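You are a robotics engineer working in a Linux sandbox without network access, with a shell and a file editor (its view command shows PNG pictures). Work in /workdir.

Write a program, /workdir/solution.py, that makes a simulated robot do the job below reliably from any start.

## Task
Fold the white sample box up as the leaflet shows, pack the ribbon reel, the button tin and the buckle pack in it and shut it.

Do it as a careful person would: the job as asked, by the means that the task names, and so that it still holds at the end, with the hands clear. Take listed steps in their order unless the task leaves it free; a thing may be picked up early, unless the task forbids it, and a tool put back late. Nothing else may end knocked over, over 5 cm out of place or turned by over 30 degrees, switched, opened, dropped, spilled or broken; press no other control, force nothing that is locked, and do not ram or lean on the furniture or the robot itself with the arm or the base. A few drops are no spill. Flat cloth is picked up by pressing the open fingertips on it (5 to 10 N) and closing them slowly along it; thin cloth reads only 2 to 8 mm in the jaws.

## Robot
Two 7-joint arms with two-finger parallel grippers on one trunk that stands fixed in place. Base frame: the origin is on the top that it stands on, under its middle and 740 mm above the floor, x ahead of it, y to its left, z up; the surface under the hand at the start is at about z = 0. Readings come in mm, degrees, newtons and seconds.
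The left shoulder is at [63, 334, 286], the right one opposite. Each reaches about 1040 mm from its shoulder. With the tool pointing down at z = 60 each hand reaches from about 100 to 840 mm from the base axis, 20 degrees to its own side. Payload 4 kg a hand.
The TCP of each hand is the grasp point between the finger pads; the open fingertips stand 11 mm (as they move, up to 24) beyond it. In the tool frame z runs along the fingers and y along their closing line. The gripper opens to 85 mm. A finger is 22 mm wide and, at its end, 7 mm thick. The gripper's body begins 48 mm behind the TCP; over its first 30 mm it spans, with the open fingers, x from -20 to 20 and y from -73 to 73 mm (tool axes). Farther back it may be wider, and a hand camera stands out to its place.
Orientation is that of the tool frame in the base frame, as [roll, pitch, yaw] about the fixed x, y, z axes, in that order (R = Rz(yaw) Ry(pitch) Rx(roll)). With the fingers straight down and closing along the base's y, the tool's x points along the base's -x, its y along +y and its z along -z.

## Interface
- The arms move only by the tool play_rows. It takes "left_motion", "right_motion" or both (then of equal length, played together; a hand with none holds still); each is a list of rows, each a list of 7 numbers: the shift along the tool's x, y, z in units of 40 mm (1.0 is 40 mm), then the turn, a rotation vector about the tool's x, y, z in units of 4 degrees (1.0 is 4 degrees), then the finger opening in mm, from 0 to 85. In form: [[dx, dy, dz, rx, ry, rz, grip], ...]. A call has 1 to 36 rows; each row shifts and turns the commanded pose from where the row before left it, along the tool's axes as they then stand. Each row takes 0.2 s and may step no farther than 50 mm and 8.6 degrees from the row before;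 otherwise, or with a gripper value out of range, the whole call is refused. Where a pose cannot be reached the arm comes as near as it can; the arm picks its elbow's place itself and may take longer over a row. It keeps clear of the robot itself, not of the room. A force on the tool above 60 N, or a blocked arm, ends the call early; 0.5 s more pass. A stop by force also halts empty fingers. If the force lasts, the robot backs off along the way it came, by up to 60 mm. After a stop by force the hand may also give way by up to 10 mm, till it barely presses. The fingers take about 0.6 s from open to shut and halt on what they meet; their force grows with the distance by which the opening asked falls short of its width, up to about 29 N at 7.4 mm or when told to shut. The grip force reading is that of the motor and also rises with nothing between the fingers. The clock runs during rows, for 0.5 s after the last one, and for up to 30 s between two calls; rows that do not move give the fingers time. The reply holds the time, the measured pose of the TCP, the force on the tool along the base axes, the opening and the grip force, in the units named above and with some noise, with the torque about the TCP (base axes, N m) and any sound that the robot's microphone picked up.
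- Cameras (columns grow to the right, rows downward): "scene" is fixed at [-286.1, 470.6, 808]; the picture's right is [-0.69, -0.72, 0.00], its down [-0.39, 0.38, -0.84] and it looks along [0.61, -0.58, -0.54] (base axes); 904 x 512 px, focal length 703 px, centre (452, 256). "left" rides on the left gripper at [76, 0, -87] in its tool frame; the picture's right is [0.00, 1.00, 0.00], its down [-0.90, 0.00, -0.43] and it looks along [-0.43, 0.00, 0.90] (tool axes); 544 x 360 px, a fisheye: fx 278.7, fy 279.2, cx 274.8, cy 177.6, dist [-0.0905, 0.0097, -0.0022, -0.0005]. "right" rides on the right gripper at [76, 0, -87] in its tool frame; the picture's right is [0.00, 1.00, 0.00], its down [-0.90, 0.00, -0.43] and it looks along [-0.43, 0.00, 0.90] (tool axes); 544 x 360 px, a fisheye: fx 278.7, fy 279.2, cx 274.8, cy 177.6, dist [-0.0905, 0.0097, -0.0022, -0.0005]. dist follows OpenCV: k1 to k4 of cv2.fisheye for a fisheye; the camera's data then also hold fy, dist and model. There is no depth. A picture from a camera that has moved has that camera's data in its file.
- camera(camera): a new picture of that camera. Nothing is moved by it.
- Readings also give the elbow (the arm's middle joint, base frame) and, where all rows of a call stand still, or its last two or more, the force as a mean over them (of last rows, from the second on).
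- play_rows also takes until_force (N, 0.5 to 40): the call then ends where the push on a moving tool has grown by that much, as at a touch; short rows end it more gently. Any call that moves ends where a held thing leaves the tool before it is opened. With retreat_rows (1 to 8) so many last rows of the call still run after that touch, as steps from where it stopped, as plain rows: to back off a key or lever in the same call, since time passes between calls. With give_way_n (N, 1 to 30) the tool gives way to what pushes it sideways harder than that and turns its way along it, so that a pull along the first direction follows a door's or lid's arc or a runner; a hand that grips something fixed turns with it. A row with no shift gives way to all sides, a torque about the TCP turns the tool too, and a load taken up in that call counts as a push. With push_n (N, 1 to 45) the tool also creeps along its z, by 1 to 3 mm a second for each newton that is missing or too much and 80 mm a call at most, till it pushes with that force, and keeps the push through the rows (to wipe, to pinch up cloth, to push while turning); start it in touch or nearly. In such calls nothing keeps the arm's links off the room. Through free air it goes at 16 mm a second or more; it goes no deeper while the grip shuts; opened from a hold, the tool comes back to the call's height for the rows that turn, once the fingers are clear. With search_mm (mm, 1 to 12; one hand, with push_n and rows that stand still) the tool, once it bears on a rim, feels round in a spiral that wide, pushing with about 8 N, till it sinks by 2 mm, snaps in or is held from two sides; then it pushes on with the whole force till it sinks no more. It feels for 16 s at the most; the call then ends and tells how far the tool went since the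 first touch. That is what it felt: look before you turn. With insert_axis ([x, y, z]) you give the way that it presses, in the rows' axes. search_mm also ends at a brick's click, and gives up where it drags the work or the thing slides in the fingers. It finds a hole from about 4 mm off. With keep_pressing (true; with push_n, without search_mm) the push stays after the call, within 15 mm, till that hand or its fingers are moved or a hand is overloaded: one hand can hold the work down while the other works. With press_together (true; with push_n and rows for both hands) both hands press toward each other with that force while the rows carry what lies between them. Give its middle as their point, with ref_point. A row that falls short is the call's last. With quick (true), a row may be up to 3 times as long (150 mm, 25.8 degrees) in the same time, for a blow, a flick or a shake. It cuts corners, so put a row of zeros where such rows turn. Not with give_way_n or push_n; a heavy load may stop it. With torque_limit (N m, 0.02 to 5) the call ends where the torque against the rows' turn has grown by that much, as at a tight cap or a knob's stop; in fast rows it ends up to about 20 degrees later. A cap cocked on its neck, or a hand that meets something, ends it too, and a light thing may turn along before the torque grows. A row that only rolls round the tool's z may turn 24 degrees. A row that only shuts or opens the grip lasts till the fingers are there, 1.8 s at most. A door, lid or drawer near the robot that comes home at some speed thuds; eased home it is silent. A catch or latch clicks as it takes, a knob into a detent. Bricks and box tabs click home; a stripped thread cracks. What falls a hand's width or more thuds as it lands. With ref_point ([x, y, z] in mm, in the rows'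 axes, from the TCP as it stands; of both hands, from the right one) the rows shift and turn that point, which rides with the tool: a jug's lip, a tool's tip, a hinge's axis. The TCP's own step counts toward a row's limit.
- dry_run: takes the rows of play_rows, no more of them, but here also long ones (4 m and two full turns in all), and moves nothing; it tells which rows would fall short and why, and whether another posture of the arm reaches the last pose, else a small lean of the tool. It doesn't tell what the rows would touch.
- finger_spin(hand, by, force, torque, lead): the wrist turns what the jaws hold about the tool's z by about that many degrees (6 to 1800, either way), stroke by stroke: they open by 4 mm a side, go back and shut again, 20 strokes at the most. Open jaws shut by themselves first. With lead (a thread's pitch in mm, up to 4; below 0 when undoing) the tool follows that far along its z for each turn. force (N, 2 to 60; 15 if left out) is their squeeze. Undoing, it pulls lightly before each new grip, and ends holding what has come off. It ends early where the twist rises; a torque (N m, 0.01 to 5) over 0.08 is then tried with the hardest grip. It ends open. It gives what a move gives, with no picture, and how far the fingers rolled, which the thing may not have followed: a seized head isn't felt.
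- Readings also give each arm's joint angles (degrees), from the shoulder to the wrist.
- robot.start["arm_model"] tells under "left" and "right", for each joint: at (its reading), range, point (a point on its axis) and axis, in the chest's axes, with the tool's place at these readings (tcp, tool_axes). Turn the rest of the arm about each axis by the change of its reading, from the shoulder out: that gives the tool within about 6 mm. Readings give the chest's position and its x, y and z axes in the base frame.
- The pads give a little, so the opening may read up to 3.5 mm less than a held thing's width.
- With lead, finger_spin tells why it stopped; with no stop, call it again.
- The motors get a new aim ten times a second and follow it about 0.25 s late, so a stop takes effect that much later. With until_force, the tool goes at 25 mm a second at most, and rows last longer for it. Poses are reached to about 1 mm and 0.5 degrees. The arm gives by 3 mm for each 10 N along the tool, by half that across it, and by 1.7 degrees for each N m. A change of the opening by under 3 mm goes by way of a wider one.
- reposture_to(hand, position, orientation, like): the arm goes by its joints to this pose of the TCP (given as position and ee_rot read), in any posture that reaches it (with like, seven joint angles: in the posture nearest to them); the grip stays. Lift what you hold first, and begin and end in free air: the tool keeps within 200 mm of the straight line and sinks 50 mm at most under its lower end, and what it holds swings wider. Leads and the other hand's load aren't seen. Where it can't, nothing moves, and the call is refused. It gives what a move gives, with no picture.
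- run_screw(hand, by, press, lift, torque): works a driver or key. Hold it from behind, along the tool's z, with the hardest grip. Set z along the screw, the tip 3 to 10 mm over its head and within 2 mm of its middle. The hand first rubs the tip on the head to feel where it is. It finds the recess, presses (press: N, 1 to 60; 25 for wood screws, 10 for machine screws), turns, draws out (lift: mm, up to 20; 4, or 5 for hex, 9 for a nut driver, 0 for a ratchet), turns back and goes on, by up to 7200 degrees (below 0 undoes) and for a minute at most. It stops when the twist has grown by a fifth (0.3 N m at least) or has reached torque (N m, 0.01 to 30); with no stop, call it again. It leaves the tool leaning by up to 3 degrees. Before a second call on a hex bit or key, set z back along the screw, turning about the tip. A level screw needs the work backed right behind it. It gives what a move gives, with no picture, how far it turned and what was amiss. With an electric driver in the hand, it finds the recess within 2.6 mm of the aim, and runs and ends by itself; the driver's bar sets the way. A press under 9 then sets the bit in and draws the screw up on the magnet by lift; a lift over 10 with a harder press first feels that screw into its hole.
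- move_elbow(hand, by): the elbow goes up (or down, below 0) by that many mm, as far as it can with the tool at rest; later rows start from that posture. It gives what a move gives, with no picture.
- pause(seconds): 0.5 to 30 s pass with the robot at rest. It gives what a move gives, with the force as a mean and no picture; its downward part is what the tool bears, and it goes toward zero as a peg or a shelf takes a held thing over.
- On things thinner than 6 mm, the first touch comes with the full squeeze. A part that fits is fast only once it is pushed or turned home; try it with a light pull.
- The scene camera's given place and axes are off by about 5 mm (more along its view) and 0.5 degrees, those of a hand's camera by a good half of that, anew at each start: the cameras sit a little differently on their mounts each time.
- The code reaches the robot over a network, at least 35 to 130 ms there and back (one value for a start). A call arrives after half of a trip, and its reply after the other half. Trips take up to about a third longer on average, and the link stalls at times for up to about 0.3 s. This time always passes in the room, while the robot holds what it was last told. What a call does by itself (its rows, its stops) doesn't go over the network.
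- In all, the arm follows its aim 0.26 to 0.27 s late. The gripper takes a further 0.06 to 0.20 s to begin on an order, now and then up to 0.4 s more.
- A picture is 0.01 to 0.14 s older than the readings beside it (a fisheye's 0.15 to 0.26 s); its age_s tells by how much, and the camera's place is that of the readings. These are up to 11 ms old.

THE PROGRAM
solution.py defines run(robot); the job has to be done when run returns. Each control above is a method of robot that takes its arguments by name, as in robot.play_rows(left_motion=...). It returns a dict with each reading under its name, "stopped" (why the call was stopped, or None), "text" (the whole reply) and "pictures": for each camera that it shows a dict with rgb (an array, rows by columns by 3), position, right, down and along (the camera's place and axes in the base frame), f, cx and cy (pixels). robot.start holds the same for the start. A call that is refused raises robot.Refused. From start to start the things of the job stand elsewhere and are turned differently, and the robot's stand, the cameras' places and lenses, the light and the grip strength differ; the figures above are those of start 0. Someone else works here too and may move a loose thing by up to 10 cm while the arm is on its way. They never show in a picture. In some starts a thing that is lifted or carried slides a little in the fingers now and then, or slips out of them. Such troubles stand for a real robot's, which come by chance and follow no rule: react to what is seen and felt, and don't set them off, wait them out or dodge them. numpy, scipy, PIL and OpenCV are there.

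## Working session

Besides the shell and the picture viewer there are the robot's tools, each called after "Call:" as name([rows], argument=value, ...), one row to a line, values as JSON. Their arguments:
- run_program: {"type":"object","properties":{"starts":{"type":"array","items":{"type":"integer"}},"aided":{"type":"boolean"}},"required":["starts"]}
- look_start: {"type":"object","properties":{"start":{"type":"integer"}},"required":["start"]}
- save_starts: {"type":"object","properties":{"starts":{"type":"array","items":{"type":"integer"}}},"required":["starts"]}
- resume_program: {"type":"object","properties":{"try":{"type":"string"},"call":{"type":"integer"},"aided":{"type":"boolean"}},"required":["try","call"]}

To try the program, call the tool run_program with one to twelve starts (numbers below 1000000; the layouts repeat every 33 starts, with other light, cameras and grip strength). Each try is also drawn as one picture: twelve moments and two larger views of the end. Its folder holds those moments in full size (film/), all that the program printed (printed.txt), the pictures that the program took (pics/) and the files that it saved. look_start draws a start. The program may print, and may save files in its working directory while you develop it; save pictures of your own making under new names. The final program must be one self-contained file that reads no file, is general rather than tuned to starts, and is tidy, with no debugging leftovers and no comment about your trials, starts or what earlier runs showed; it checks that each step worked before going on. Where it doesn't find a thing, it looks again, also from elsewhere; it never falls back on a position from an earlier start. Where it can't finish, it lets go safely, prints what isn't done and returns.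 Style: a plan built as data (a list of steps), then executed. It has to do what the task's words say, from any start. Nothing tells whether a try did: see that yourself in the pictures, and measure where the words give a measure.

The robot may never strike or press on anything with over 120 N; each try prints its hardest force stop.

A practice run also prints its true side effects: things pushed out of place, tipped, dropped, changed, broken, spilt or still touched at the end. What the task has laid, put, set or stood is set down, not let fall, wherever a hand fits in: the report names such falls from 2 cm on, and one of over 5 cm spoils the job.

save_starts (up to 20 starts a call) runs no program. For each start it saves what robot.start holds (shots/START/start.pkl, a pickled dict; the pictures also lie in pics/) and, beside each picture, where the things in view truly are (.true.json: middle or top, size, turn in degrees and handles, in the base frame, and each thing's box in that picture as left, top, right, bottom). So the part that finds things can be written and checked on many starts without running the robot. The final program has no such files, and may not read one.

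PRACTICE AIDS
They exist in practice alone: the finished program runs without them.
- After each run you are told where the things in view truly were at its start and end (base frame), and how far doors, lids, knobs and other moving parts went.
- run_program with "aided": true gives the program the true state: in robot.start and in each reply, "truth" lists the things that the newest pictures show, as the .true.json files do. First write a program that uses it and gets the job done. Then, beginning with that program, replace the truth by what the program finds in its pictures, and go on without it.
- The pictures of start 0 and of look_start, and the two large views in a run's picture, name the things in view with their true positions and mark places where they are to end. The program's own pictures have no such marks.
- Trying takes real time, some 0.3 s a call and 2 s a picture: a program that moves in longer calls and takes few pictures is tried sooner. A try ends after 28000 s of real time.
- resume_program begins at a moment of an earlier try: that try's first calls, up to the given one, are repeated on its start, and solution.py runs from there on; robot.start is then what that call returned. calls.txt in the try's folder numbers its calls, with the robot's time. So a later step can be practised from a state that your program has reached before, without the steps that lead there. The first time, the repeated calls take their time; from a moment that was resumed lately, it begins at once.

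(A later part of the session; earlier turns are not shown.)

```bash
cd /workdir/dev; wc -l a_core.py d_sight.py b_ways.py e_plan.py f_job.py z_dev.py; cat a_core.py
```

```text
  492 a_core.py
  328 d_sight.py
  206 b_ways.py
  245 e_plan.py
  551 f_job.py
  137 z_dev.py
 1959 total
"""Folds the white sample box, packs the three trimmings in it and shuts it.

Lengths are in mm, angles in degrees, forces in N.  The box frame has its origin on the table
under the middle of the box's floor, y toward the lid and z up.
"""
import re
import time
from itertools import product

import cv2
import numpy as np
from scipy import ndimage, sparse
from scipy.sparse.csgraph import dijkstra
from scipy.spatial import cKDTree
from scipy.spatial.distance import cdist
from scipy.spatial.transform import Rotation

X, Y, Z = np.eye(3)
HANDS = ("left", "right")


class Trouble(Exception):
    """A step did not come out as it should."""


# ---------------------------------------------------------------- geometry

def vec(*values):
    return np.array(values, float)


def unit(v):
    return v / np.linalg.norm(v, axis=-1, keepdims=True)


def sin(a):
    return np.sin(np.radians(a))


def cos(a):
    return np.cos(np.radians(a))


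def bearing(v):
    return np.degrees(np.arctan2(v[..., 1], v[..., 0]))


def heading(a):
    return np.stack([cos(a), sin(a), np.zeros_like(a, dtype=float)], -1)


def wrap(a):
    return (a + 180) % 360 - 180


def turn(rotvec):
    return Rotation.from_rotvec(rotvec, degrees=True).as_matrix()


def spin(a):
    return turn(np.multiply.outer(a, Z))


def angle_between(R0, R1):
    return np.degrees(Rotation.from_matrix(R0.T @ R1).magnitude())


def downward(yaw, lean=np.zeros(3)):
    """A tool that points down with its x toward yaw; the wrist then leans by the level vector lean."""
    return turn(np.cross(Z, lean)) @ spin(yaw) @ np.diag([1.0, -1.0, -1.0])


def place(pose, points):
    """Points of a frame that lies on the table at pose = (x, y, yaw), in the base frame."""
    return points @ spin(pose[2]).T + vec(pose[0], pose[1], 0)


def place_each(poses, points):
    return points @ spin(poses[:, 2]).transpose(0, 2, 1) + poses[:, None] * vec(1, 1, 0)


def unplace(pose, points):
    return (points - vec(pose[0], pose[1], 0)) @ spin(pose[2])


def segment_distance(points, a, b):
    d = points - a
    t = np.clip(d @ (b - a) / ((b - a) @ (b - a)), 0, 1)
    return np.linalg.norm(d - t[..., None] * (b - a), axis=-1)


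def along(a, b, step):
    return np.linspace(a, b, max(2, int(np.ceil(np.linalg.norm(np.subtract(b, a)) / step)) + 1))


def inside(polygon, points):
    """Whether the points lie in a convex polygon."""
    edges = np.roll(polygon, -1, 0) - polygon
    d = points[..., None, :2] - polygon
    side = edges[:, 0] * d[..., 1] - edges[:, 1] * d[..., 0]
    return (side >= 0).all(-1) | (side <= 0).all(-1)


def both_sides(*right_half):
    return [*right_half, *[(-x, y) for x, y in right_half[::-1]]]


def oblong(width, length):
    return np.array(both_sides((width / 2, -length / 2), (width / 2, length / 2)))


def oblong_distance(outline, points):
    beyond = abs(points[..., :2]) - outline.max(0)
    return np.linalg.norm(np.maximum(beyond, 0), axis=-1) + np.minimum(beyond.max(-1), 0)


def disc(width):
    return width / 2 * heading(np.arange(0, 360, 15))[:, :2]


# ---------------------------------------------------------------- the box

CARD = 3.0
HALF_W, HALF_D, WALL = 96.5, 86.6, 51.0
EAR_Y, LID_HALF_W, LID_Y, FLAP_Y = 83.2, 92.1, 137.6, 300.5
TOP_Y, INNER_Y, INNER_END = -137.6, -144.4, -192.3


def blank_panels():
    """name: (parent, point of the crease, direction from the crease into the panel, outline), as cut."""
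    panels = {
        "floor": (None, None, None, both_sides((HALF_W, -HALF_D), (HALF_W, HALF_D))),
        "front": ("floor", -HALF_D * Y, -Y, both_sides((HALF_W, TOP_Y), (HALF_W, -HALF_D))),
        "top": ("front", TOP_Y * Y, -Y, both_sides((92.5, INNER_Y), (92.5, TOP_Y))),
        "inner": ("top", INNER_Y * Y, -Y, both_sides((90, INNER_END), (93.8, INNER_Y))),
        "back": ("floor", HALF_D * Y, Y, both_sides((95, HALF_D), (95, LID_Y))),
        "lid": ("back", LID_Y * Y, Y, both_sides((LID_HALF_W, LID_Y), (LID_HALF_W, FLAP_Y))),
        "flap": ("lid", FLAP_Y * Y, Y, both_sides((88, FLAP_Y), (75.5, 343.3))),
    }
    for s, hand in ((-1, "left"), (1, "right")):
        def mirrored(*points, ys=1):
            return [(s * x, ys * y) for x, y in points]
        panels[hand + " side"] = ("floor", s * HALF_W * X, s * X,
                                  mirrored((HALF_W, -EAR_Y), (147.3, -EAR_Y), (147.3, EAR_Y), (HALF_W, EAR_Y)))
        panels[hand + " wing"] = ("lid", s * LID_HALF_W * X + 231 * Y, s * X,
                                  mirrored((LID_HALF_W, 142), (103, 147), (118, 163), (128, 180), (134.7, 193),
                                           (134.7, 277.5), (LID_HALF_W, 295)))
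        for ys, end in ((-1, "front"), (1, "back")):
            panels[f"{hand} {end} ear"] = (hand + " side", ys * EAR_Y * Y, ys * Y,
                                           mirrored((98.5, EAR_Y), (145.4, EAR_Y), (145.4, 123), (135.7, 141.3),
                                                    (98.5, 141.3), ys=ys))
    return {name: (*p[:3], np.array(p[3], float)) for name, p in panels.items()}


PANELS = blank_panels()


def panel_frames(angles):
    """For each panel, (R, t) that takes its flat points to the box frame with the creases at these angles."""
    frames = {"floor": (np.eye(3), np.zeros(3))}
    for name, (parent, point, outward, _) in PANELS.items():
        if parent:
            R0, t0 = frames[parent]
            R = turn(np.cross(outward, Z) * angles.get(name, 0))
            pivot = point + CARD / 2 * Z
            frames[name] = (R0 @ R, R0 @ (pivot - R @ pivot) + t0)
    return frames


def panel_samples(outline, step=12):
    rim = np.vstack([along(a, b, step) for a, b in zip(outline, np.roll(outline, -1, 0))])
    lo, hi = outline.min(0), outline.max(0)
    grid = np.mgrid[lo[0]:hi[0]:step, lo[1]:hi[1]:step].reshape(2, -1).T
    flat = np.vstack([rim, grid[inside(outline, grid)]])
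    return np.c_[flat, np.full(len(flat), CARD / 2)]


SAMPLES = {name: panel_samples(panel[3]) for name, panel in PANELS.items()}
BORDERS = {name: np.vstack([along([*a, CARD / 2], [*b, CARD / 2], 25)[1:] for a, b in zip(outline, np.roll(outline, -1, 0))])
           for name, (*_, outline) in PANELS.items()}


def card_points(angles, samples=SAMPLES):
    """Points all over the card, or along the panels' borders, in the box frame."""
    return np.vstack([samples[name] @ R.T + t for name, (R, t) in panel_frames(angles).items()])


# ---------------------------------------------------------------- the robot's shape and reach

UPPER_ARM, FOREARM, WRIST_TO_TCP = 420.8, 314.3, 309.5
SHOULDER = {"left": vec(60, 330, 285.7), "right": vec(60, -330, 285.7)}
POLE = [(vec(0, 0, 0), vec(0, 0, 40), 52), (vec(-80, 0, 105), vec(52, 0, 105), 34),
        (vec(0, 0, 110), vec(-250, 0, 1060), 22)]
FEET = [(s * vec(1, 1, 0), s + 10 * Z, 50) for s in SHOULDER.values()]
FIXED_BALLS = np.array([(*p, r) for a, b, r in POLE + FEET for p in along(a, b, r)])
FINGER_BALLS = 4


def other(hand):
    return HANDS[1 - HANDS.index(hand)]


def tip_length(gap):
    """How far the fingertips stand beyond the TCP."""
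    return np.interp(gap, (0, 20, 40, 60, 85), (24, 24.2, 22.8, 18.8, 11.2))


def hand_balls(gap):
    """Balls (x, y, z, radius) that cover a hand, in the tool frame; the fingers' come first."""
    tip, y = tip_length(gap), gap / 2
    pairs = [(0, y + 3, tip - 10, 11), (0, y + 5, tip - 28, 12), (0, y + 12, tip - 48, 17),
             (0, 28 + 0.7 * y, tip - 68, 19), (0, 44 + 0.25 * y, -64 - 0.25 * y, 20), (0, 18, -74, 26),
             (56, 28, -152, 25)]
    singles = [(0, 0, -112, 41), (-42, 0, -102, 22), (80, 0, -100, 23), (52, 0, -112, 14),
               (0, 0, -150, 39), (0, 0, -190, 39), (0, 0, -230, 39), (0, 0, -268, 42), (0, 0, -WRIST_TO_TCP, 50)]
    return np.array([(x, s * y, z, r) for x, y, z, r in pairs for s in (1, -1)] + singles)


def hand_centres(P, R, gap):
    """Centres (n, balls, 3) of a hand's balls at n poses."""
    gaps = np.broadcast_to(gap, len(P))
    kinds, index = np.unique(gaps, return_inverse=True)
    local = np.array([hand_balls(g)[:, :3] for g in kinds])[index]
    return P[:, None] + local @ R.transpose(0, 2, 1)


HAND_RADII = hand_balls(0)[:, 3]
FOREARM_AT, UPPER_AT = vec(0.17, 0.34, 0.5, 0.67, 0.84, 1.0), vec(0.15, 0.3, 0.45, 0.6, 0.75, 0.88)
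ARM_RADII = np.r_[HAND_RADII, 44, 44, 46, 48, 50, 58, np.full(6, 52)]


def arm_centres(hand, centres, elbow):
    """Adds the balls of the forearm and the upper arm to those of a hand."""
    wrist, shoulder = centres[:, -1], SHOULDER[hand]
    return np.concatenate([centres, wrist[:, None] + FOREARM_AT[:, None] * (elbow - wrist)[:, None],
                           shoulder + UPPER_AT[:, None] * (elbow - shoulder)[:, None]], 1)


def posture(hand, P, R):
    """The elbow-up posture at n poses: the room left to the joints' ends (as mm), the elbow, the last joint."""
    axis = R[:, :, 2]
    reach = P - WRIST_TO_TCP * axis - SHOULDER[hand]
    d = np.linalg.norm(reach, axis=1)
    toward = reach / d[:, None]
    hinge = unit(np.cross(Z, toward))
    first = np.clip((UPPER_ARM ** 2 - FOREARM ** 2 + d ** 2) / (2 * d), 0, UPPER_ARM)
    upper = first[:, None] * toward + np.sqrt(UPPER_ARM ** 2 - first ** 2)[:, None] * np.cross(toward, hinge)
    forearm = unit(reach - upper)
    bend = np.degrees(np.arccos(np.clip((forearm * axis).sum(1), -1, 1)))
    wrist_hinge = np.cross(forearm, axis)
    wrist_hinge = unit(wrist_hinge * np.sign((wrist_hinge * hinge).sum(1))[:, None] + 0.1 * hinge)
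    roll = np.degrees(np.arctan2((wrist_hinge * R[:, :, 0]).sum(1), -(wrist_hinge * R[:, :, 1]).sum(1)))
    room = np.min([722 - d, d - 246, 3 * (115 - bend), 1.5 * (170 - abs(roll)), 2 * (170 - abs(bearing(reach))),
                   np.hypot(reach[:, 0], reach[:, 1]) - 120], 0)
    return room, SHOULDER[hand] + upper, roll


def arm_balls(hand, poses):
    """Centres of the whole arm's balls at poses (p, R, gap)."""
    P, R, gaps = (np.array(column) for column in zip(*poses))
    return arm_centres(hand, hand_centres(P, R, gaps), posture(hand, P, R)[1])


def to_chart(hand, P, R):
    """Poses as (bearing, radius and height of the wrist, lean out and across, roll): straight lines
    in these terms keep the tool pointing down and never wind the wrist past its end."""
    wrist = P - WRIST_TO_TCP * R[:, :, 2] - SHOULDER[hand] * vec(1, 1, 0)
    azimuth = bearing(wrist)
    local = spin(-azimuth) @ R
    up = -local[:, :, 2]
    lean = np.degrees(np.arccos(np.clip(up[:, 2], -1, 1)))[:, None] * heading(bearing(up))
    roll = bearing((turn(-np.cross(Z, lean)) @ local)[:, :, 0])
    return np.c_[azimuth, np.hypot(wrist[:, 0], wrist[:, 1]), wrist[:, 2], lean[:, :2], roll]


def from_chart(hand, C):
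    R = spin(C[:, 0]) @ downward(C[:, 5], np.c_[C[:, 3:5], np.zeros(len(C))])
    wrist = SHOULDER[hand] * vec(1, 1, 0) + C[:, 1:2] * heading(C[:, 0]) + C[:, 2:3] * Z
    return wrist + WRIST_TO_TCP * R[:, :, 2], R


CHART_SCALE = vec(8, 1, 1, 5.5, 5.5, 3)


TABLE, BOARD, BOARD_HEIGHT = oblong(1500, 800), oblong(100, 280), 9.0
LEAFLET_W, LEAFLET_TOP, LEAFLET_HEEL = 420, vec(0, 135, 265), vec(0, 193, 0)
THING_HEIGHT, CLUTTER_HEIGHT = 18.5, 110.0


class Room:
    """Distances to what the arms and the box must keep clear of.  The wall is behind the table's +y edge."""

    STEP, CORNER, CELLS = 12.0, vec(-840, -1200, 0), (166, 201, 76)

    def __init__(self, table, leaflet, board, clutter):
        self.table, self.board = table, board
        grid = np.moveaxis(np.indices(self.CELLS), 0, -1) * self.STEP + self.CORNER
        ground, z = grid[:, :, :1], grid[:1, :1, :, 2]
        wall = TABLE[:, 1].max() + 5 - unplace(table, ground)[..., 1]
        low = [(oblong_distance(BOARD, unplace(board, ground)), BOARD_HEIGHT + THING_HEIGHT),
               (cKDTree(clutter).query(ground)[0] - 10, CLUTTER_HEIGHT)]
        q = unplace(leaflet, grid)
        aside = np.maximum(abs(q[..., 0]) - LEAFLET_W / 2, 0)
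        q[..., 0] = 0
        tent = np.hypot(aside, np.min([segment_distance(q, np.zeros(3), end) for end in (LEAFLET_TOP, LEAFLET_HEEL)], 0)) - 5
        self.plan = np.min([wall, tent[:, :, :1], *(d for d, _ in low)], 0)[..., 0]
        self.space = np.minimum(tent, wall)
        for d, height in low:
            self.space = np.minimum(self.space, np.hypot(np.maximum(d, 0), np.maximum(z - height, 0)))
        for a, b, r in POLE + FEET:
            self.space = np.minimum(self.space, segment_distance(grid, a, b) - r)

    def look_up(self, field, points):
        cells = np.moveaxis((points - self.CORNER) / self.STEP, -1, 0)[:field.ndim]
        return ndimage.map_coordinates(field, cells, order=1, mode="nearest")

    def clearance(self, centres, skip=0):
        """Of whole arms (n, balls, 3), but for their first balls and the root of the upper arm."""
        keep = np.r_[skip:len(ARM_RADII) - len(UPPER_AT), -3, -2, -1]
        return (self.look_up(self.space, centres[:, keep]) - ARM_RADII[keep]).min(1)

    def card_clearance(self, poses, card):
        """Of points of the box at many poses.  Flat card passes under the robot's feet."""
        flat = card[:, 2] < CARD + 2
        return np.hstack([self.look_up(self.plan, place_each(poses, card[flat])),
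                          self.look_up(self.space, place_each(poses, card[~flat]))]).min(1)

    def on_table(self, points):
        """How far the points lie within the table's edges."""
        return -oblong_distance(TABLE, unplace(self.table, points))


def ball_gap(a, radii_a, b, radii_b):
    """Least gap of each of n sets of balls a (n, k, 3) to all the balls b (..., m, 3)."""
    b = b.reshape(-1, 3)
    d = cdist(a.reshape(-1, 3), b) - np.resize(radii_b, len(b))
    return (d.min(1).reshape(a.shape[:2]) - radii_a).min(1)


# ---------------------------------------------------------------- moving the arms

class Arms:
    """The robot's controls, in terms of poses in the base frame."""

    def __init__(self, robot):
        self.robot = robot
        self.reply = robot.start
        self.gap = {hand: 85.0 for hand in HANDS}
        self.carried = None
        self.random = np.random.default_rng(0)

    def pose(self, hand):
        return (vec(*self.reply[hand + "_position"]),
                Rotation.from_euler("xyz", self.reply[hand + "_ee_rot"], degrees=True).as_matrix())

    def force(self, hand):
        return vec(*self.reply[hand + "_contact_force"])

    def chart(self, hand):
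        return to_chart(hand, *(part[None] for part in self.pose(hand)))[0]

    def centres(self, hand):
        p, R = self.pose(hand)
        return arm_centres(hand, hand_centres(p[None], R[None], self.gap[hand]), vec(*self.reply[hand + "_elbow"])[None])

    def rows(self, hand, poses, step, twist):
        """The rows that lead through the poses, each with the pose that it ends at."""
        p, R = self.pose(hand)
        rows = []
        for p1, R1, *gap in poses:
            self.gap[hand] = float(gap[0]) if gap else self.gap[hand]
            rotvec = Rotation.from_matrix(R.T @ R1).as_rotvec(degrees=True)
            n = int(np.ceil(max(np.linalg.norm(p1 - p) / step, np.linalg.norm(rotvec) / twist, 1)))
            shift = (p1 - p) / n
            for _ in range(n):
                row = [*(R.T @ shift / 40).tolist(), *(rotvec / n / 4).tolist(), self.gap[hand]]
                p, R = p + shift, R @ turn(rotvec / n)
                rows.append((row, (p, R, self.gap[hand])))
        return rows

    def play(self, hand, poses, step=48, twist=8.4, push=None, **options):
        """Moves through poses (p, R) or (p, R, gap); push is a force (base frame) to keep up meanwhile.
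        Returns whether a stop ended the move.  Card that slides off an empty hand doesn't stop it."""
        while poses:
            if push is not None:
                options.update(push_n=float(np.linalg.norm(push)), insert_axis=unit(push @ self.pose(hand)[1]).tolist())
            rows, ends = zip(*self.rows(hand, poses, step, twist))
            self.reply = self.robot.play_rows(**{hand + "_motion": list(rows[:36])}, **options)
            stop, done = self.reply["stopped"], 36
            if stop:
                if "left the tool" not in stop or self.carried:
                    return True
                done = max(1, int(re.search(r"row (\d+)", stop)[1]) - 1)
            poses = ends[done:]
        return False

    def reach(self, hand, p, R, within=0.8):
        """Goes straight to a pose and takes out the error that a long move leaves."""
        for _ in range(3):
            if np.linalg.norm(self.pose(hand)[0] - p) < within and angle_between(self.pose(hand)[1], R) < 1:
                return
            self.play(hand, [(p, R)])
        if np.linalg.norm(self.pose(hand)[0] - p) > within + 3:
            raise Trouble(f"the {hand} hand does not reach its pose")

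    def shift(self, hand, by, **options):
        p, R = self.pose(hand)
        return self.play(hand, [(p + by, R)], **options)

    def touch(self, hand, by, force=2.5):
        return self.shift(hand, by, step=5, until_force=force)

    def stay(self, hand, rows, **options):
        return self.play(hand, [self.pose(hand)] * rows, **options)

    def set_gap(self, hand, gap):
        if gap != self.gap[hand]:
            self.gap[hand] = float(gap)
            self.reply = self.robot.play_rows(**{hand + "_motion": [[0, 0, 0, 0, 0, 0, float(gap)]]})

    def close(self, hand):
        """Shuts the fingers and gives the width of what is between them."""
        self.gap[hand] = 0.0
        self.reply = self.robot.play_rows(**{hand + "_motion": [[0, 0, 0, 0, 0, 0, 0]]})
        return self.reply[hand + "_finger_gap"]

    def pause(self, seconds):
        self.reply = self.robot.pause(seconds=seconds)

    def picture(self, camera):
        return self.robot.camera(camera=camera)["pictures"][camera]

    def balls(self):
        """Balls (x, y, z, radius) that cover the whole robot."""
        return np.vstack([FIXED_BALLS, *(np.c_[self.centres(hand)[0], ARM_RADII] for hand in HANDS)])

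    def route(self, hand, p, R, gap, room, card, margin=22):
        """Poses that lead the hand to (p, R), clear of the room, the card and the other arm; or None."""
        others, tree = self.centres(other(hand)), cKDTree(card)
        widest = max(gap, self.gap[hand])

        def clearance(C):
            P, Rs = from_chart(hand, C)
            joints, elbow, _ = posture(hand, P, Rs)
            hands = [hand_centres(P, Rs, g) for g in {gap, widest}]
            arm = arm_centres(hand, hands[0], elbow)
            return np.min([joints + margin, room.clearance(arm), ball_gap(arm, ARM_RADII, others, ARM_RADII) - 5]
                          + [(np.minimum(tree.query(h)[0], h[..., 2]) - HAND_RADII).min(1) for h in hands], 0)

        here = self.pose(hand)
        ends = to_chart(hand, np.array([here[0], p]), np.array([here[1], R]))
        at_ends = np.minimum(clearance(ends), margin) - 3

        def free(a, b):
            C = along(a * CHART_SCALE, b * CHART_SCALE, 16)
            need = (at_ends + 0.15 * cdist(C, ends * CHART_SCALE)).min(1)
            return (clearance(C / CHART_SCALE) >= np.minimum(need, margin)).all()

        def length(path):
            return np.linalg.norm(np.diff(path, axis=0) * CHART_SCALE, axis=1).sum()

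        def candidates():
            yield ends
            for rise in (40, 90, 160, 250, 330):
                raised = ends.copy()
                raised[:, 2] = np.maximum(ends[:, 2], ends[:, 2].min() + rise)
                yield np.array([ends[0], *raised, ends[1]])
            paths = []
            for _ in range(600):
                raised = ends + self.random.normal(size=(2, 6)) * vec(4, 30, 0, 4, 4, 0)
                raised[:, 2] += self.random.uniform(0, 300, 2)
                via = raised.mean(0) + self.random.normal(size=6) * vec(20, 130, 60, 8, 8, 30)
                paths.append(np.array([ends[0], raised[0], via, raised[1], ends[1]]))
            yield from sorted(paths, key=length)

        for path in candidates():
            if all(free(a, b) for a, b in zip(path, path[1:])):
                return self.thin_out(hand, path)
        return None

    @staticmethod
    def thin_out(hand, path):
        """Poses along a path of the chart, each as far from the last as one row goes."""
        poses = []
        for a, b in zip(path, path[1:]):
            P, R = from_chart(hand, along(a * CHART_SCALE, b * CHART_SCALE, 4) / CHART_SCALE)
            last = 0
            for i in range(1, len(P)):
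                if i == len(P) - 1 or np.linalg.norm(P[i + 1] - P[last]) > 47 or angle_between(R[last], R[i + 1]) > 8.2:
                    poses.append((P[i], R[i]))
                    last = i
        return poses
```

```bash
cd /workdir/dev; cat b_ways.py; cat e_plan.py
```

```text
# ---------------------------------------------------------------- ways to do a stroke

class Way:
    """One way to do a stroke: named runs of poses (p, R, gap) in the box frame, and what speaks against it."""

    def __init__(self, cost, hands=HANDS, pick=None, **runs):
        self.cost, self.hands, self.pick, self.runs = cost, hands, pick, runs
        poses = [pose for run in runs.values() for pose in run[:-1:3] + run[-1:]]
        self.start = poses[0]
        self.P, self.R, gaps = (np.array(column) for column in zip(*poses))
        self.centres = hand_centres(self.P, self.R, gaps)


class Finger:
    """The part of a hand that pushes toward a side: the pad of one finger, or the narrow side of the shut fingers."""

    def __init__(self, toward, roll, back=0, gap=0, side=0, foremost=False):
        self.gap = float(gap)
        self.R = turn(toward * side) @ turn(np.cross(toward, Z) * back) @ downward(bearing(toward) + roll)
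        ahead = toward @ self.R
        if roll % 180:
            edge = [(x, (1 if foremost else -1) * np.sign(ahead[1]) * gap / 2, tip_length(gap)) for x in (-11, 11)]
        else:
            edge = [(11 * np.sign(ahead[0]), y, tip_length(gap)) for y in (-7, 7)]
        edge = np.array(edge) @ self.R.T
        self.reach = edge.mean(0)
        self.reach[2] = edge[:, 2].min()

    def at(self, point):
        return point - self.reach, self.R, self.gap


def lowest_tip(R, gap):
    """How far the fingertips reach below the TCP."""
    return -min((R @ vec(x, y, tip_length(gap)))[2] for x in (-11, 11) for y in (-gap / 2 - 7, gap / 2 + 7))


def clear_of(ways, card, margin=4, skip=0):
    """The ways whose hand, but for its first balls, keeps off these points."""
    tree = cKDTree(card)
    return [w for w in ways if (tree.query(w.centres[:, skip:])[0] - HAND_RADII[skip:]).min() > margin]


def swung(outward, angle):
    return cos(angle) * outward + sin(angle) * Z


def on_panel(crease, outward, angle, radius):
    """A point on the back of a panel that is bent up by angle."""
    return crease + radius * swung(outward, angle) + CARD / 2 * swung(outward, angle - 90)


def hold_ways(points, leans=(0, 12, 24, 36)):
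    """Ways to press on the card with the shut fingers."""
    ways = []
    for lean in leans:
        for toward in np.arange(0, 360, 30) if lean else [0]:
            for roll in np.arange(0, 360, 45):
                R = downward(toward + roll, lean * heading(toward))
                back = lowest_tip(R, 0) * Z - R[:, 2] * vec(24, 24, 0)
                ways += [Way(lean / 20, down=[(p + back - h * R[:, 2], R, 0.0) for h in (40, 0)]) for p in points]
    return ways


def lift_runs(finger, crease, outward, width, up_to):
    """Down beside a flat panel's edge, against it, and up with it."""
    foot = crease * vec(1, 1, 0) + width * outward
    angles = np.linspace(0, up_to, int(up_to / 14) + 1)
    radii = width - np.interp(angles, (0, 42), (0, 2))
    return dict(near=[finger.at(foot + 12 * outward + 25 * Z), finger.at(foot + 7 * outward + 4 * Z)],
                lift=[finger.at(crease + r * swung(outward, a) - CARD / 2 * Z) for a, r in zip(angles, radii)])


def fold_ways(name, places, up_to):
    """Ways to lift a flat panel by its edge and to bend it over."""
    _, middle, outward, outline = PANELS[name]
    width = ((outline - middle[:2]) @ outward[:2]).max()
    ways = []
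    for shift, roll in product(places, (90, -90)):
        crease = middle + CARD / 2 * Z + shift * np.cross(Z, outward)
        wide, narrow = Finger(-outward, roll, 4.5, 60), Finger(-outward, roll, 10, 36)
        over = [wide.at(crease + (width - 2) * cos(42) * part * outward + (width - 14) * Z) for part in (0.65, 0.25)]
        over += [narrow.at(on_panel(crease, outward, a, width - 11)) for a in np.r_[95:up_to - 4:10, up_to]]
        away = over[-2:1:-2] + [(over[2][0] + 30 * Z + 10 * outward, *over[2][1:])]
        ways.append(Way(0, **lift_runs(wide, crease, outward, width, 42), over=over, away=away))
    return ways


def ear_ways(name):
    """Ways to sweep an ear of a standing side round to the inside."""
    side, _, end, _ = PANELS[name]
    outward = PANELS[side][2]
    hinge = (HALF_W - 0.7) * outward + EAR_Y * end
    angles = np.r_[-60:148:15, 148, 123, 98, 80, 65]
    heights = np.r_[np.interp(angles[:-4], (0, 60, 110, 148), (12, 14, 28, 17)), 12, 10, 8, 7]
    ways = []
    for yaw in np.arange(0, 360, 45):
        R = downward(yaw)
        corners = np.array([(x, y, 0) for x in (-11, 11) for y in (-9, 9)]) @ R.T
        sweep = []
        for a, height, radius in zip(angles, heights, np.interp(angles, (60, 105), (45, 38))):
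            lengthwise, ahead = cos(a) * end - sin(a) * outward, -cos(a) * outward - sin(a) * end
            point = hinge + radius * lengthwise - (CARD / 2 + (corners @ ahead).max()) * ahead
            sweep.append((point + (height + 24) * Z, R, 0.0))
        near = [(sweep[0][0] + 8 * outward - 10 * end + h * Z, R, 0.0) for h in (50, 0)]
        ways.append(Way(0, near=near, sweep=sweep[:-4], away=sweep[-4:] + [(sweep[-1][0] + 60 * Z, R, 0.0)]))
    return ways


def roll_ways():
    """Ways to lift the front wall, to roll its inner wall over the ears and to pinch it home."""
    ways = []
    for x, roll in product((0, -20, 20), (90, -90)):
        def run(*points):
            return [Finger(Y, roll, back, gap, foremost=True).at(vec(x, y, z)) for y, z, back, gap in points]
        crease = vec(x, (TOP_Y + INNER_Y) / 2, CARD / 2)
        ways.append(Way(
            abs(x) / 20, **lift_runs(Finger(Y, roll, 4.5, 60), crease, -Y, crease[1] - INNER_END, 57),
            under=run((-212, 45, 10, 0), (-208, 3, 10, 0)),
            up=run((-197, 4, 10, 0), (-194, 20, 10, 0), (-188, 36, 10, 0), (-178, 50, 10, 0), (-165, 62, 10, 0),
                   (-149, 73, 10, 0), (-131, 81, 10, 0), (-112, 86, 10, 0), (-94, 88, 15, 50)),
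            over=run((-72, 86, 20, 50), (-58, 78, 20, 50), (-49, 68, 20, 50), (-45, 56, 20, 50), (-46, 46, 18, 46),
                     (-50, 36, 14, 41), (-56, 26, 8, 34), (-59, 17, 3, 31), (-59, 6, 0, 31)),
            pinch=run((-70, 6, 0, 19), (-78, 6, 0, 10), (-83.2, 6, 0, 0)),
            top=run((-79, 64, 0, 0))))
    return ways


BACK_CREASE, LID_HINGE = vec(0, HALF_D, CARD / 2), vec(0, HALF_D, CARD / 2 + WALL)
LID_LENGTH = FLAP_Y - LID_Y


def swing_ways():
    """Ways to take the lid by its flap and to swing it off the table."""
    ways = []
    for x, yaw, side in product((0, -40, 40), (0, 180), (0, -20, 20)):
        R = downward(yaw, side * X)

        def at(angle, gap, by=np.zeros(3)):
            crease = BACK_CREASE + x * X + (WALL + LID_LENGTH + 1) * swung(Y, angle)
            return crease + by + 16 * Z - 24 * R[:, 2], R, float(gap)
        ways.append(Way(abs(side) / 20, near=[at(0, 56, vec(0, 8, 50)), at(0, 56, 8 * Y)], grip=[at(0, 0)],
                        swing=[at(a, 0) for a in np.linspace(7.5, 60, 8)], away=[at(60, 60), at(60, 60, 50 * Z)]))
    return ways


def push_ways(first, last):
    """Ways to get behind the lid, which is turned by a little over first, and to push it on as far as last."""
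    ways = []
    for x, roll, side in product((0, -45, 45), (0, 180), (0, -20, 20)):
        finger = Finger(-Y, roll, 10, side=side)

        def behind(angle, by=-3 * Y):
            depth = 30 + max(0, angle - 50) / 2
            end = BACK_CREASE + x * X + (WALL + LID_LENGTH + CARD / 2) * swung(Y, angle)
            return finger.at(end - depth * swung(Y, 80) + by)

        def on_lid(*points):
            return [finger.at(on_panel(LID_HINGE + x * X, Y, a, radius)) for a, radius in points]
        runs = dict(near=[behind(first, vec(0, 65, 110)), behind(first, vec(0, 65, 0))],
                    up=[behind(a) for a in np.r_[first + 5:81:9]] + on_lid((90, 114), (100, 109), (110, 90), (116, 65), (122, 45)))
        if last > 122:
            runs.update(over=on_lid((130, 42), (140, 42)), lower=on_lid((150, 44), (156, 45), (161, 46)),
                        tuck=on_lid((165, 46), (169, 46), (172, 46)), home=on_lid((176, 46), (181, 46)),
                        front=on_lid((180, 130)))
        else:
            runs.update(away=runs["up"][-2:2:-1] + [behind(50, vec(0, 20, 0)), behind(50, vec(0, 35, 100))])
        ways.append(Way(abs(side) / 20, **runs))
    return ways


def guide_ways():
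    """Ways to hold the box by the top of its front wall and then to bend the lid's flap in over that wall."""
    crease = LID_HINGE + LID_LENGTH * swung(Y, 162)
    ways = []
    for x, roll, back, side in product((0, -35, 35), (0, 180, 90, -90), (25, 35), (0, -20, 20)):
        finger = Finger(Y, roll, back, side=side)
        R, thick = finger.R, 7 * Y * (roll % 180 > 0)
        hold = vec(x, -83, WALL + CARD + lowest_tip(R, 0)) - R[:, 2] * vec(24, 24, 0)
        sweep = [finger.at(on_panel(crease + x * X, Y, a, 30) - thick) for a in np.arange(190, 268, 11)]
        ways.append(Way((back - 25 + abs(side) + roll % 180 / 4) / 20, down=[(hold - h * R[:, 2], R, 0.0) for h in (40, 0)],
                        ready=[(sweep[0][0] - 50 * Y, R, 0.0)], guide=sweep))
    return ways


def grip_way(middle, yaw, lean, gap, cost=0.0, **options):
    """Down round a low thing whose underside is at middle; the tool leans about its closing line."""
    R = downward(yaw, lean * heading(yaw))
    p = middle + 16 * Z
    p = p + R[:, 2] * (middle[2] + 3 + lowest_tip(R, gap - 16) - p[2]) / R[2, 2]
    return Way(cost, down=[(p + 70 * Z, R, float(gap)), (p, R, float(gap))], **options)


def wall_ways(angles):
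    """Ways to take the box by a standing wall."""
    ways = []
    for name in ("left side", "right side", "front"):
        _, middle, outward, _ = PANELS[name]
        lengthwise = np.cross(Z, outward)
        for shift, roll, lean in product((0, -45, 45), (0, 180), (0, -25, 25)) if angles.get(name, 0) > 70 else ():
            R = downward(bearing(lengthwise) + roll, lean * lengthwise)
            p = middle - 3.4 * outward * (name == "front") + shift * lengthwise + 28 * Z - 24 * R[:, 2]
            ways.append(Way(abs(lean) / 25 + abs(shift) / 90, down=[(p + 55 * Z, R, 30.0), (p, R, 30.0)]))
    return ways


# ---------------------------------------------------------------- the plan

class Step:
    """What is done to which part, the ways for the working hand and for the one that holds the box down,
    the creases' angles on the way and the angles afterwards."""

    def __init__(self, stage, action, name, ways=(), holds=(), through=(), result=()):
        self.stage, self.action, self.name = stage, action, name
        self.ways, self.holds, self.through, self.result = ways, holds, through, dict(result)
        self.swept, self.troubles = np.zeros((0, 3)), 0

    def __str__(self):
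        return f"{self.action.replace('_', ' ')}: {self.name}"


def raised(angles, variants=({},)):
    """The card that stands off the table in any of some variants of the creases' angles."""
    card = np.vstack([card_points({**angles, **variant}) for variant in variants])
    return card[card[:, 2] > 8]


def make_plan():
    """The steps in order.  Those of one stage may be taken in any order."""
    def holds(*points):
        return hold_ways([vec(x, y, CARD) for x, y in points])

    def bending(name, *angles):
        return [{name: a} for a in angles]

    floor = holds((0, 0), (0, 50), (0, -50), (-45, 0), (45, 0))
    lid = holds((0, 220), (0, 170), (0, 265), (-45, 220), (45, 220))
    wall_top = guide_ways()
    ears = [name for name in PANELS if "ear" in name]
    standing = dict(back=90, lid=50, flap=63)
    plan = [
        *(Step(1, "fold", f"{s} side", fold_ways(f"{s} side", (0, -40, 40), 161), floor,
               bending(f"{s} side", 30, 60, 90, 115, 140, 165), {f"{s} side": 92, f"{s} front ear": -42, f"{s} back ear": -42})
          for s in HANDS),
        *(Step(2, "tuck_in", ear, ear_ways(ear), floor, bending(ear, -42, 0, 45, 90), {ear: 84}) for ear in ears),
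        Step(3, "roll_and_lock", "front", roll_ways(), holds((0, 50), (-40, 50), (40, 50)),
             [dict(front=a, top=20, inner=25) for a in (0, 25, 50, 80)],
             dict.fromkeys(["front", "top", "inner", "left side", "right side", "left front ear", "right front ear"], 90)),
        *(Step(4, "fold", f"{s} wing", fold_ways(f"{s} wing", (0, -25, 25), 170), lid,
               bending(f"{s} wing", 30, 60, 90, 115, 140, 165), {f"{s} wing": 96}) for s in HANDS),
        Step(4, "fold", "flap", fold_ways("flap", (0, -40, 40), 150), lid, bending("flap", 30, 60, 90, 115, 140), {"flap": 84}),
        Step(5, "swing_up", "lid", swing_ways(), holds(*product((0, -45, 45), (-45, -20))),
             [dict(back=0.45 * a, lid=0.6 * a, flap=90 - a) for a in (15, 30, 45, 60)], dict(back=11, lid=8, flap=52)),
        Step(6, "stand_up", "back", push_ways(20, 122), wall_top,
             [dict(back=b, lid=l) for b, l in ((30, 15), (52, 19), (75, 25), (90, 32))], dict(back=52, lid=19, flap=63)),
        *(Step(7 + i, "pack", name) for i, name in enumerate(THINGS)),
        Step(10, "shut", "lid", push_ways(50, 181), wall_top, [dict(back=75, lid=25), standing],
             dict.fromkeys(["back", "lid", "flap", "left wing", "right wing", "left back ear", "right back ear"], 90)),
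    ]
    for step in plan:
        angles = {name: a for s in plan if s.stage <= step.stage and s is not step for name, a in s.result.items()}
        if step.through:
            states = np.array([card_points({**angles, **variant}, BORDERS) for variant in step.through])
            step.swept = states[(np.ptp(states, axis=0).max(1) > 5) & (states[..., 2] > 8)]
            step.holds = clear_of(step.holds, raised(angles, step.through), 4, FINGER_BALLS * (step.holds is wall_top))
    return plan


# ---------------------------------------------------------------- choosing hands, ways and the box's place

def shortfall(value, wanted):
    """What it costs to have less room than wanted; with none at all it can't be done."""
    return np.where(value > 0, 4 * np.clip(1 - value / wanted, 0, 1) ** 2, np.inf)


def rate(hand, ways, pose, room, skip=0):
    """For a hand and the ways' frame at pose: (cost, way, balls of the arm) of those that can be done, best first."""
    ways = [way for way in ways if hand in way.hands]
    if not ways:
        return []
    sizes = np.array([len(way.P) for way in ways])
    joints, elbow, _ = posture(hand, place(pose, np.vstack([w.P for w in ways])), spin(pose[2]) @ np.vstack([w.R for w in ways]))
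    cost = vec(*[w.cost for w in ways]) + shortfall(np.minimum.reduceat(joints, sizes.cumsum() - sizes), 30)
    live = np.isfinite(cost)
    if not live.any():
        return []
    ways, elbow, sizes = [w for w, ok in zip(ways, live) if ok], elbow[live.repeat(sizes)], sizes[live]
    balls = arm_centres(hand, place(pose, np.vstack([w.centres for w in ways])), elbow)
    footing = np.where(balls[:, :2, 2] < 16, room.on_table(balls[:, :2]) + 5, np.inf).min(1)
    margins = np.minimum(room.clearance(balls, skip), footing) - 10
    cost = cost[live] + shortfall(np.minimum.reduceat(margins, sizes.cumsum() - sizes), 30)
    rated = zip(cost, ways, np.split(balls, sizes.cumsum()[:-1]))
    return sorted((entry for entry in rated if np.isfinite(entry[0])), key=lambda entry: entry[0])


def choose(step, pose, room, held=None, roughly=False):
    """The cheapest (cost, working hand, way, hold) for a step; held = (hand, hold) costs less, as it is there."""
    best = (np.inf, None, None, None)
    if (room.look_up(room.space, place(pose, step.swept)) < 4).any():
        return best
    for hand in HANDS:
        strokes = rate(hand, step.ways, pose, room)[:4 if roughly else None]
        if not strokes or strokes[0][0] >= best[0]:
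            continue
        if not step.holds:
            best = (strokes[0][0], hand, strokes[0][1], None)
            continue
        holds = rate(other(hand), step.holds[::len(step.holds) // 90 + 1 if roughly else 1], pose, room)
        if held and held[0] != hand and held[1] in step.holds:
            holds += [(-3, hold, balls) for _, hold, balls in rate(held[0], [held[1]], pose, room)]
        hold_costs, hold_balls = vec(*[h[0] for h in holds]), np.array([h[2][-1] for h in holds])
        for cost, way, balls in strokes:
            hopeful = np.flatnonzero(cost + hold_costs < best[0])
            for some in np.array_split(hopeful, len(hopeful) // 20 + 1):
                some = some[cost + hold_costs[some] < best[0]]
                if len(some):
                    total = cost + hold_costs[some] + shortfall(ball_gap(hold_balls[some], ARM_RADII, balls, ARM_RADII) - 20, 30)
                    if total.min() < best[0]:
                        best = (total.min(), hand, way, holds[some[total.argmin()]][1])
    return best


def worth(steps, pose, room):
    """What is gained with the box at pose: by the next steps that can be done there, and a little by later ones."""
    gain, last_stage = 0.0, np.inf
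    for step in steps:
        if step.stage > last_stage and gain == 0:
            break
        cost = choose(step, pose, room, roughly=True)[0]
        gain += max(GAIN - cost, 0) * (1 if step.stage <= last_stage else 0.3)
        if cost >= GAIN:
            last_stage = min(last_stage, step.stage)
    return gain


GAIN = 10.0
GRID_STEP, GRID_CELLS = vec(20, 20, 5), np.array([26, 26, 36])
BORNE = np.c_[np.vstack([oblong(150, 130), [(0, 150)]]), np.zeros(5)]


def slides(pose, angles, room, turning):
    """The poses that the box can be slid to, the effort of each and the index of the pose before it."""
    cells = GRID_CELLS * (1, 1, turning)
    shape = 2 * cells + 1
    poses = pose + (np.indices(shape).reshape(3, -1).T - cells) * GRID_STEP
    start = len(poses) // 2
    card = np.vstack([np.unique(np.round(card_points(angles, BORDERS) / 3) * 3, axis=0), np.c_[oblong(70, 70), [10] * 4]])
    margin = room.on_table(place_each(poses, BORNE)).min(1)
    for some in np.array_split(np.r_[start, np.flatnonzero(margin > 0)], 40):
        margin[some] = np.minimum(margin[some], room.card_clearance(poses[some], card))
    away = np.linalg.norm((poses - pose) / GRID_STEP, axis=1)
    free = margin > np.minimum(8, margin[start] - 3 + 2 * away)
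    effort = 1 + 4 * np.clip(1 - margin / 35, 0, 2) ** 2
    index = np.pad(np.where(free, np.arange(len(poses)), -1).reshape(shape), 1, constant_values=-1)
    graph = sparse.csr_matrix((len(poses), len(poses)))
    for move in list(product((-1, 0, 1), repeat=3))[:13]:
        a, b = index.ravel(), np.roll(index, move, (0, 1, 2)).ravel()
        a, b = a[(a >= 0) & (b >= 0)], b[(a >= 0) & (b >= 0)]
        graph += sparse.csr_matrix(((effort[a] + effort[b]) / 2 * np.linalg.norm(move), (a, b)), graph.shape)
    return poses, *dijkstra(graph, directed=False, indices=start, return_predecessors=True)


def best_slide(steps, pose, angles, room, random):
    """The legs by which to slide the box to the best place for the next steps; or None, if it is best left.
    With no wall to take it by, it is dragged just so far that one can be put up."""
    grips = wall_ways(angles)
    poses, effort, before = slides(pose, angles, room, bool(grips))
    within = np.flatnonzero(np.isfinite(effort))
    tree, values = cKDTree(poses[within] / GRID_STEP), {}

    def value(at, bother):
        gain = worth(steps, at, room) if grips else max(worth([step], at, room) for step in steps[:2])
        return gain - bother if gain > 0 else -np.inf

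    def weigh(nodes):
        values.update({n: value(poses[n], 4 + effort[n] / 12 if grips else 1 + effort[n] / 3) for n in set(nodes) - set(values)})

    def best_nodes(count):
        return sorted(values, key=values.get, reverse=True)[:count]

    likely = 1 / (effort[within] + 10)
    for _ in range(4):
        weigh(random.choice(within, 300, p=likely / likely.sum()))
        if np.isfinite(max(values.values())):
            break
    for spread in (4, 3, 2, 1.5, 1):
        around = poses[best_nodes(5)].repeat(7, 0) / GRID_STEP
        weigh(within[tree.query(around + spread * random.normal(size=around.shape))[1]])
    staying = value(pose, 0)
    grips = grips or hold_ways([vec(x, y, CARD) for x, y in product((0, -40, 40), (70, 30, 0))], (0, 12))
    for node in best_nodes(25):
        path = [node]
        while before[path[-1]] >= 0:
            path.append(before[path[-1]])
        path = poses[path[::-1]]
        path[1:-1] = (path[:-2] + 2 * path[1:-1] + path[2:]) / 4
        legs = values[node] > staying and cut_up(path, grips, angles, room)
        if legs:
            return legs
    return None


def cut_up(path, grips, angles, room):
    """Cuts a path of the box into legs (hand, grip, poses of the box), each as long as one grip lasts."""
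    grips = clear_of(grips, card_points(angles), 3, 6)
    costs = {}
    for hand, grip in product(HANDS, grips):
        P, R = place_each(path, grip.P[-1:])[:, 0], spin(path[:, 2]) @ grip.R[-1]
        joints, elbow, _ = posture(hand, P, R)
        margin = room.clearance(arm_centres(hand, place_each(path, grip.centres[-1]), elbow)) - 10
        costs[hand, grip] = grip.cost + shortfall(joints - 8, 30) + shortfall(margin, 30)
    legs, at = [], 0
    while at < len(path) - 1:
        def gain(key):
            worst = np.maximum.accumulate(costs[key][at:])
            gains = np.arange(len(worst)) + 5 * (np.arange(len(worst)) == len(worst) - 1) - 2 * worst
            return gains[1:].max(), at + 1 + gains[1:].argmax()
        key = max(costs, key=gain)
        value, end = gain(key)
        if not np.isfinite(value):
            return None
        legs.append((*key, path[at:end + 1]))
        at = end
    return legs


SLOTS = {"ribbon reel": vec(-44, -9, CARD), "button tin": vec(44, -9, CARD), "buckle pack": vec(0, 40, CARD)}


def carry_ways(name, thing, base, around, card, room):
    """Ways to set a thing down in the box, each with a way to pick it up, in its own frame, at the same lean.
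    around are points of the base frame and card points of the box frame to keep clear of."""
    half = THINGS[name].max(0)
    round_ = len(THINGS[name]) > 4
    ways = []
    for hand, lean, across in product(HANDS, (0, -18, 18, -34, 34), (0,) if round_ else (0, 1)):
        gap = min(2 * half[across] + 24, 85)
        yaws = np.arange(0, 360, 15) if round_ else vec(90, 270) + 90 * across
        picks = [grip_way(base * Z, yaw, lean, gap, abs(lean) / 12 + 2.5 * across) for yaw in yaws]
        for cost, pick, _ in rate(hand, clear_of(picks, unplace(thing, around), 2), thing, room, 6)[:1]:
            ways += [grip_way(SLOTS[name], yaw, lean, 2 * half[across] + 8, cost + abs(sin(yaw)) * round_, hands=[hand], pick=pick)
                     for yaw in (np.arange(0, 360, 45) if round_ else vec(0, 180) + 90 * across)]
    return clear_of(ways, card, 2)


def thing_points(name, pose, base):
    outline = THINGS[name]
    rim = np.vstack([along([*a, 0], [*b, 0], 6) for a, b in zip(outline, np.roll(outline, -1, 0))])
    return place(pose, np.vstack([rim + (base + h) * Z for h in (6, THING_HEIGHT)]))
```

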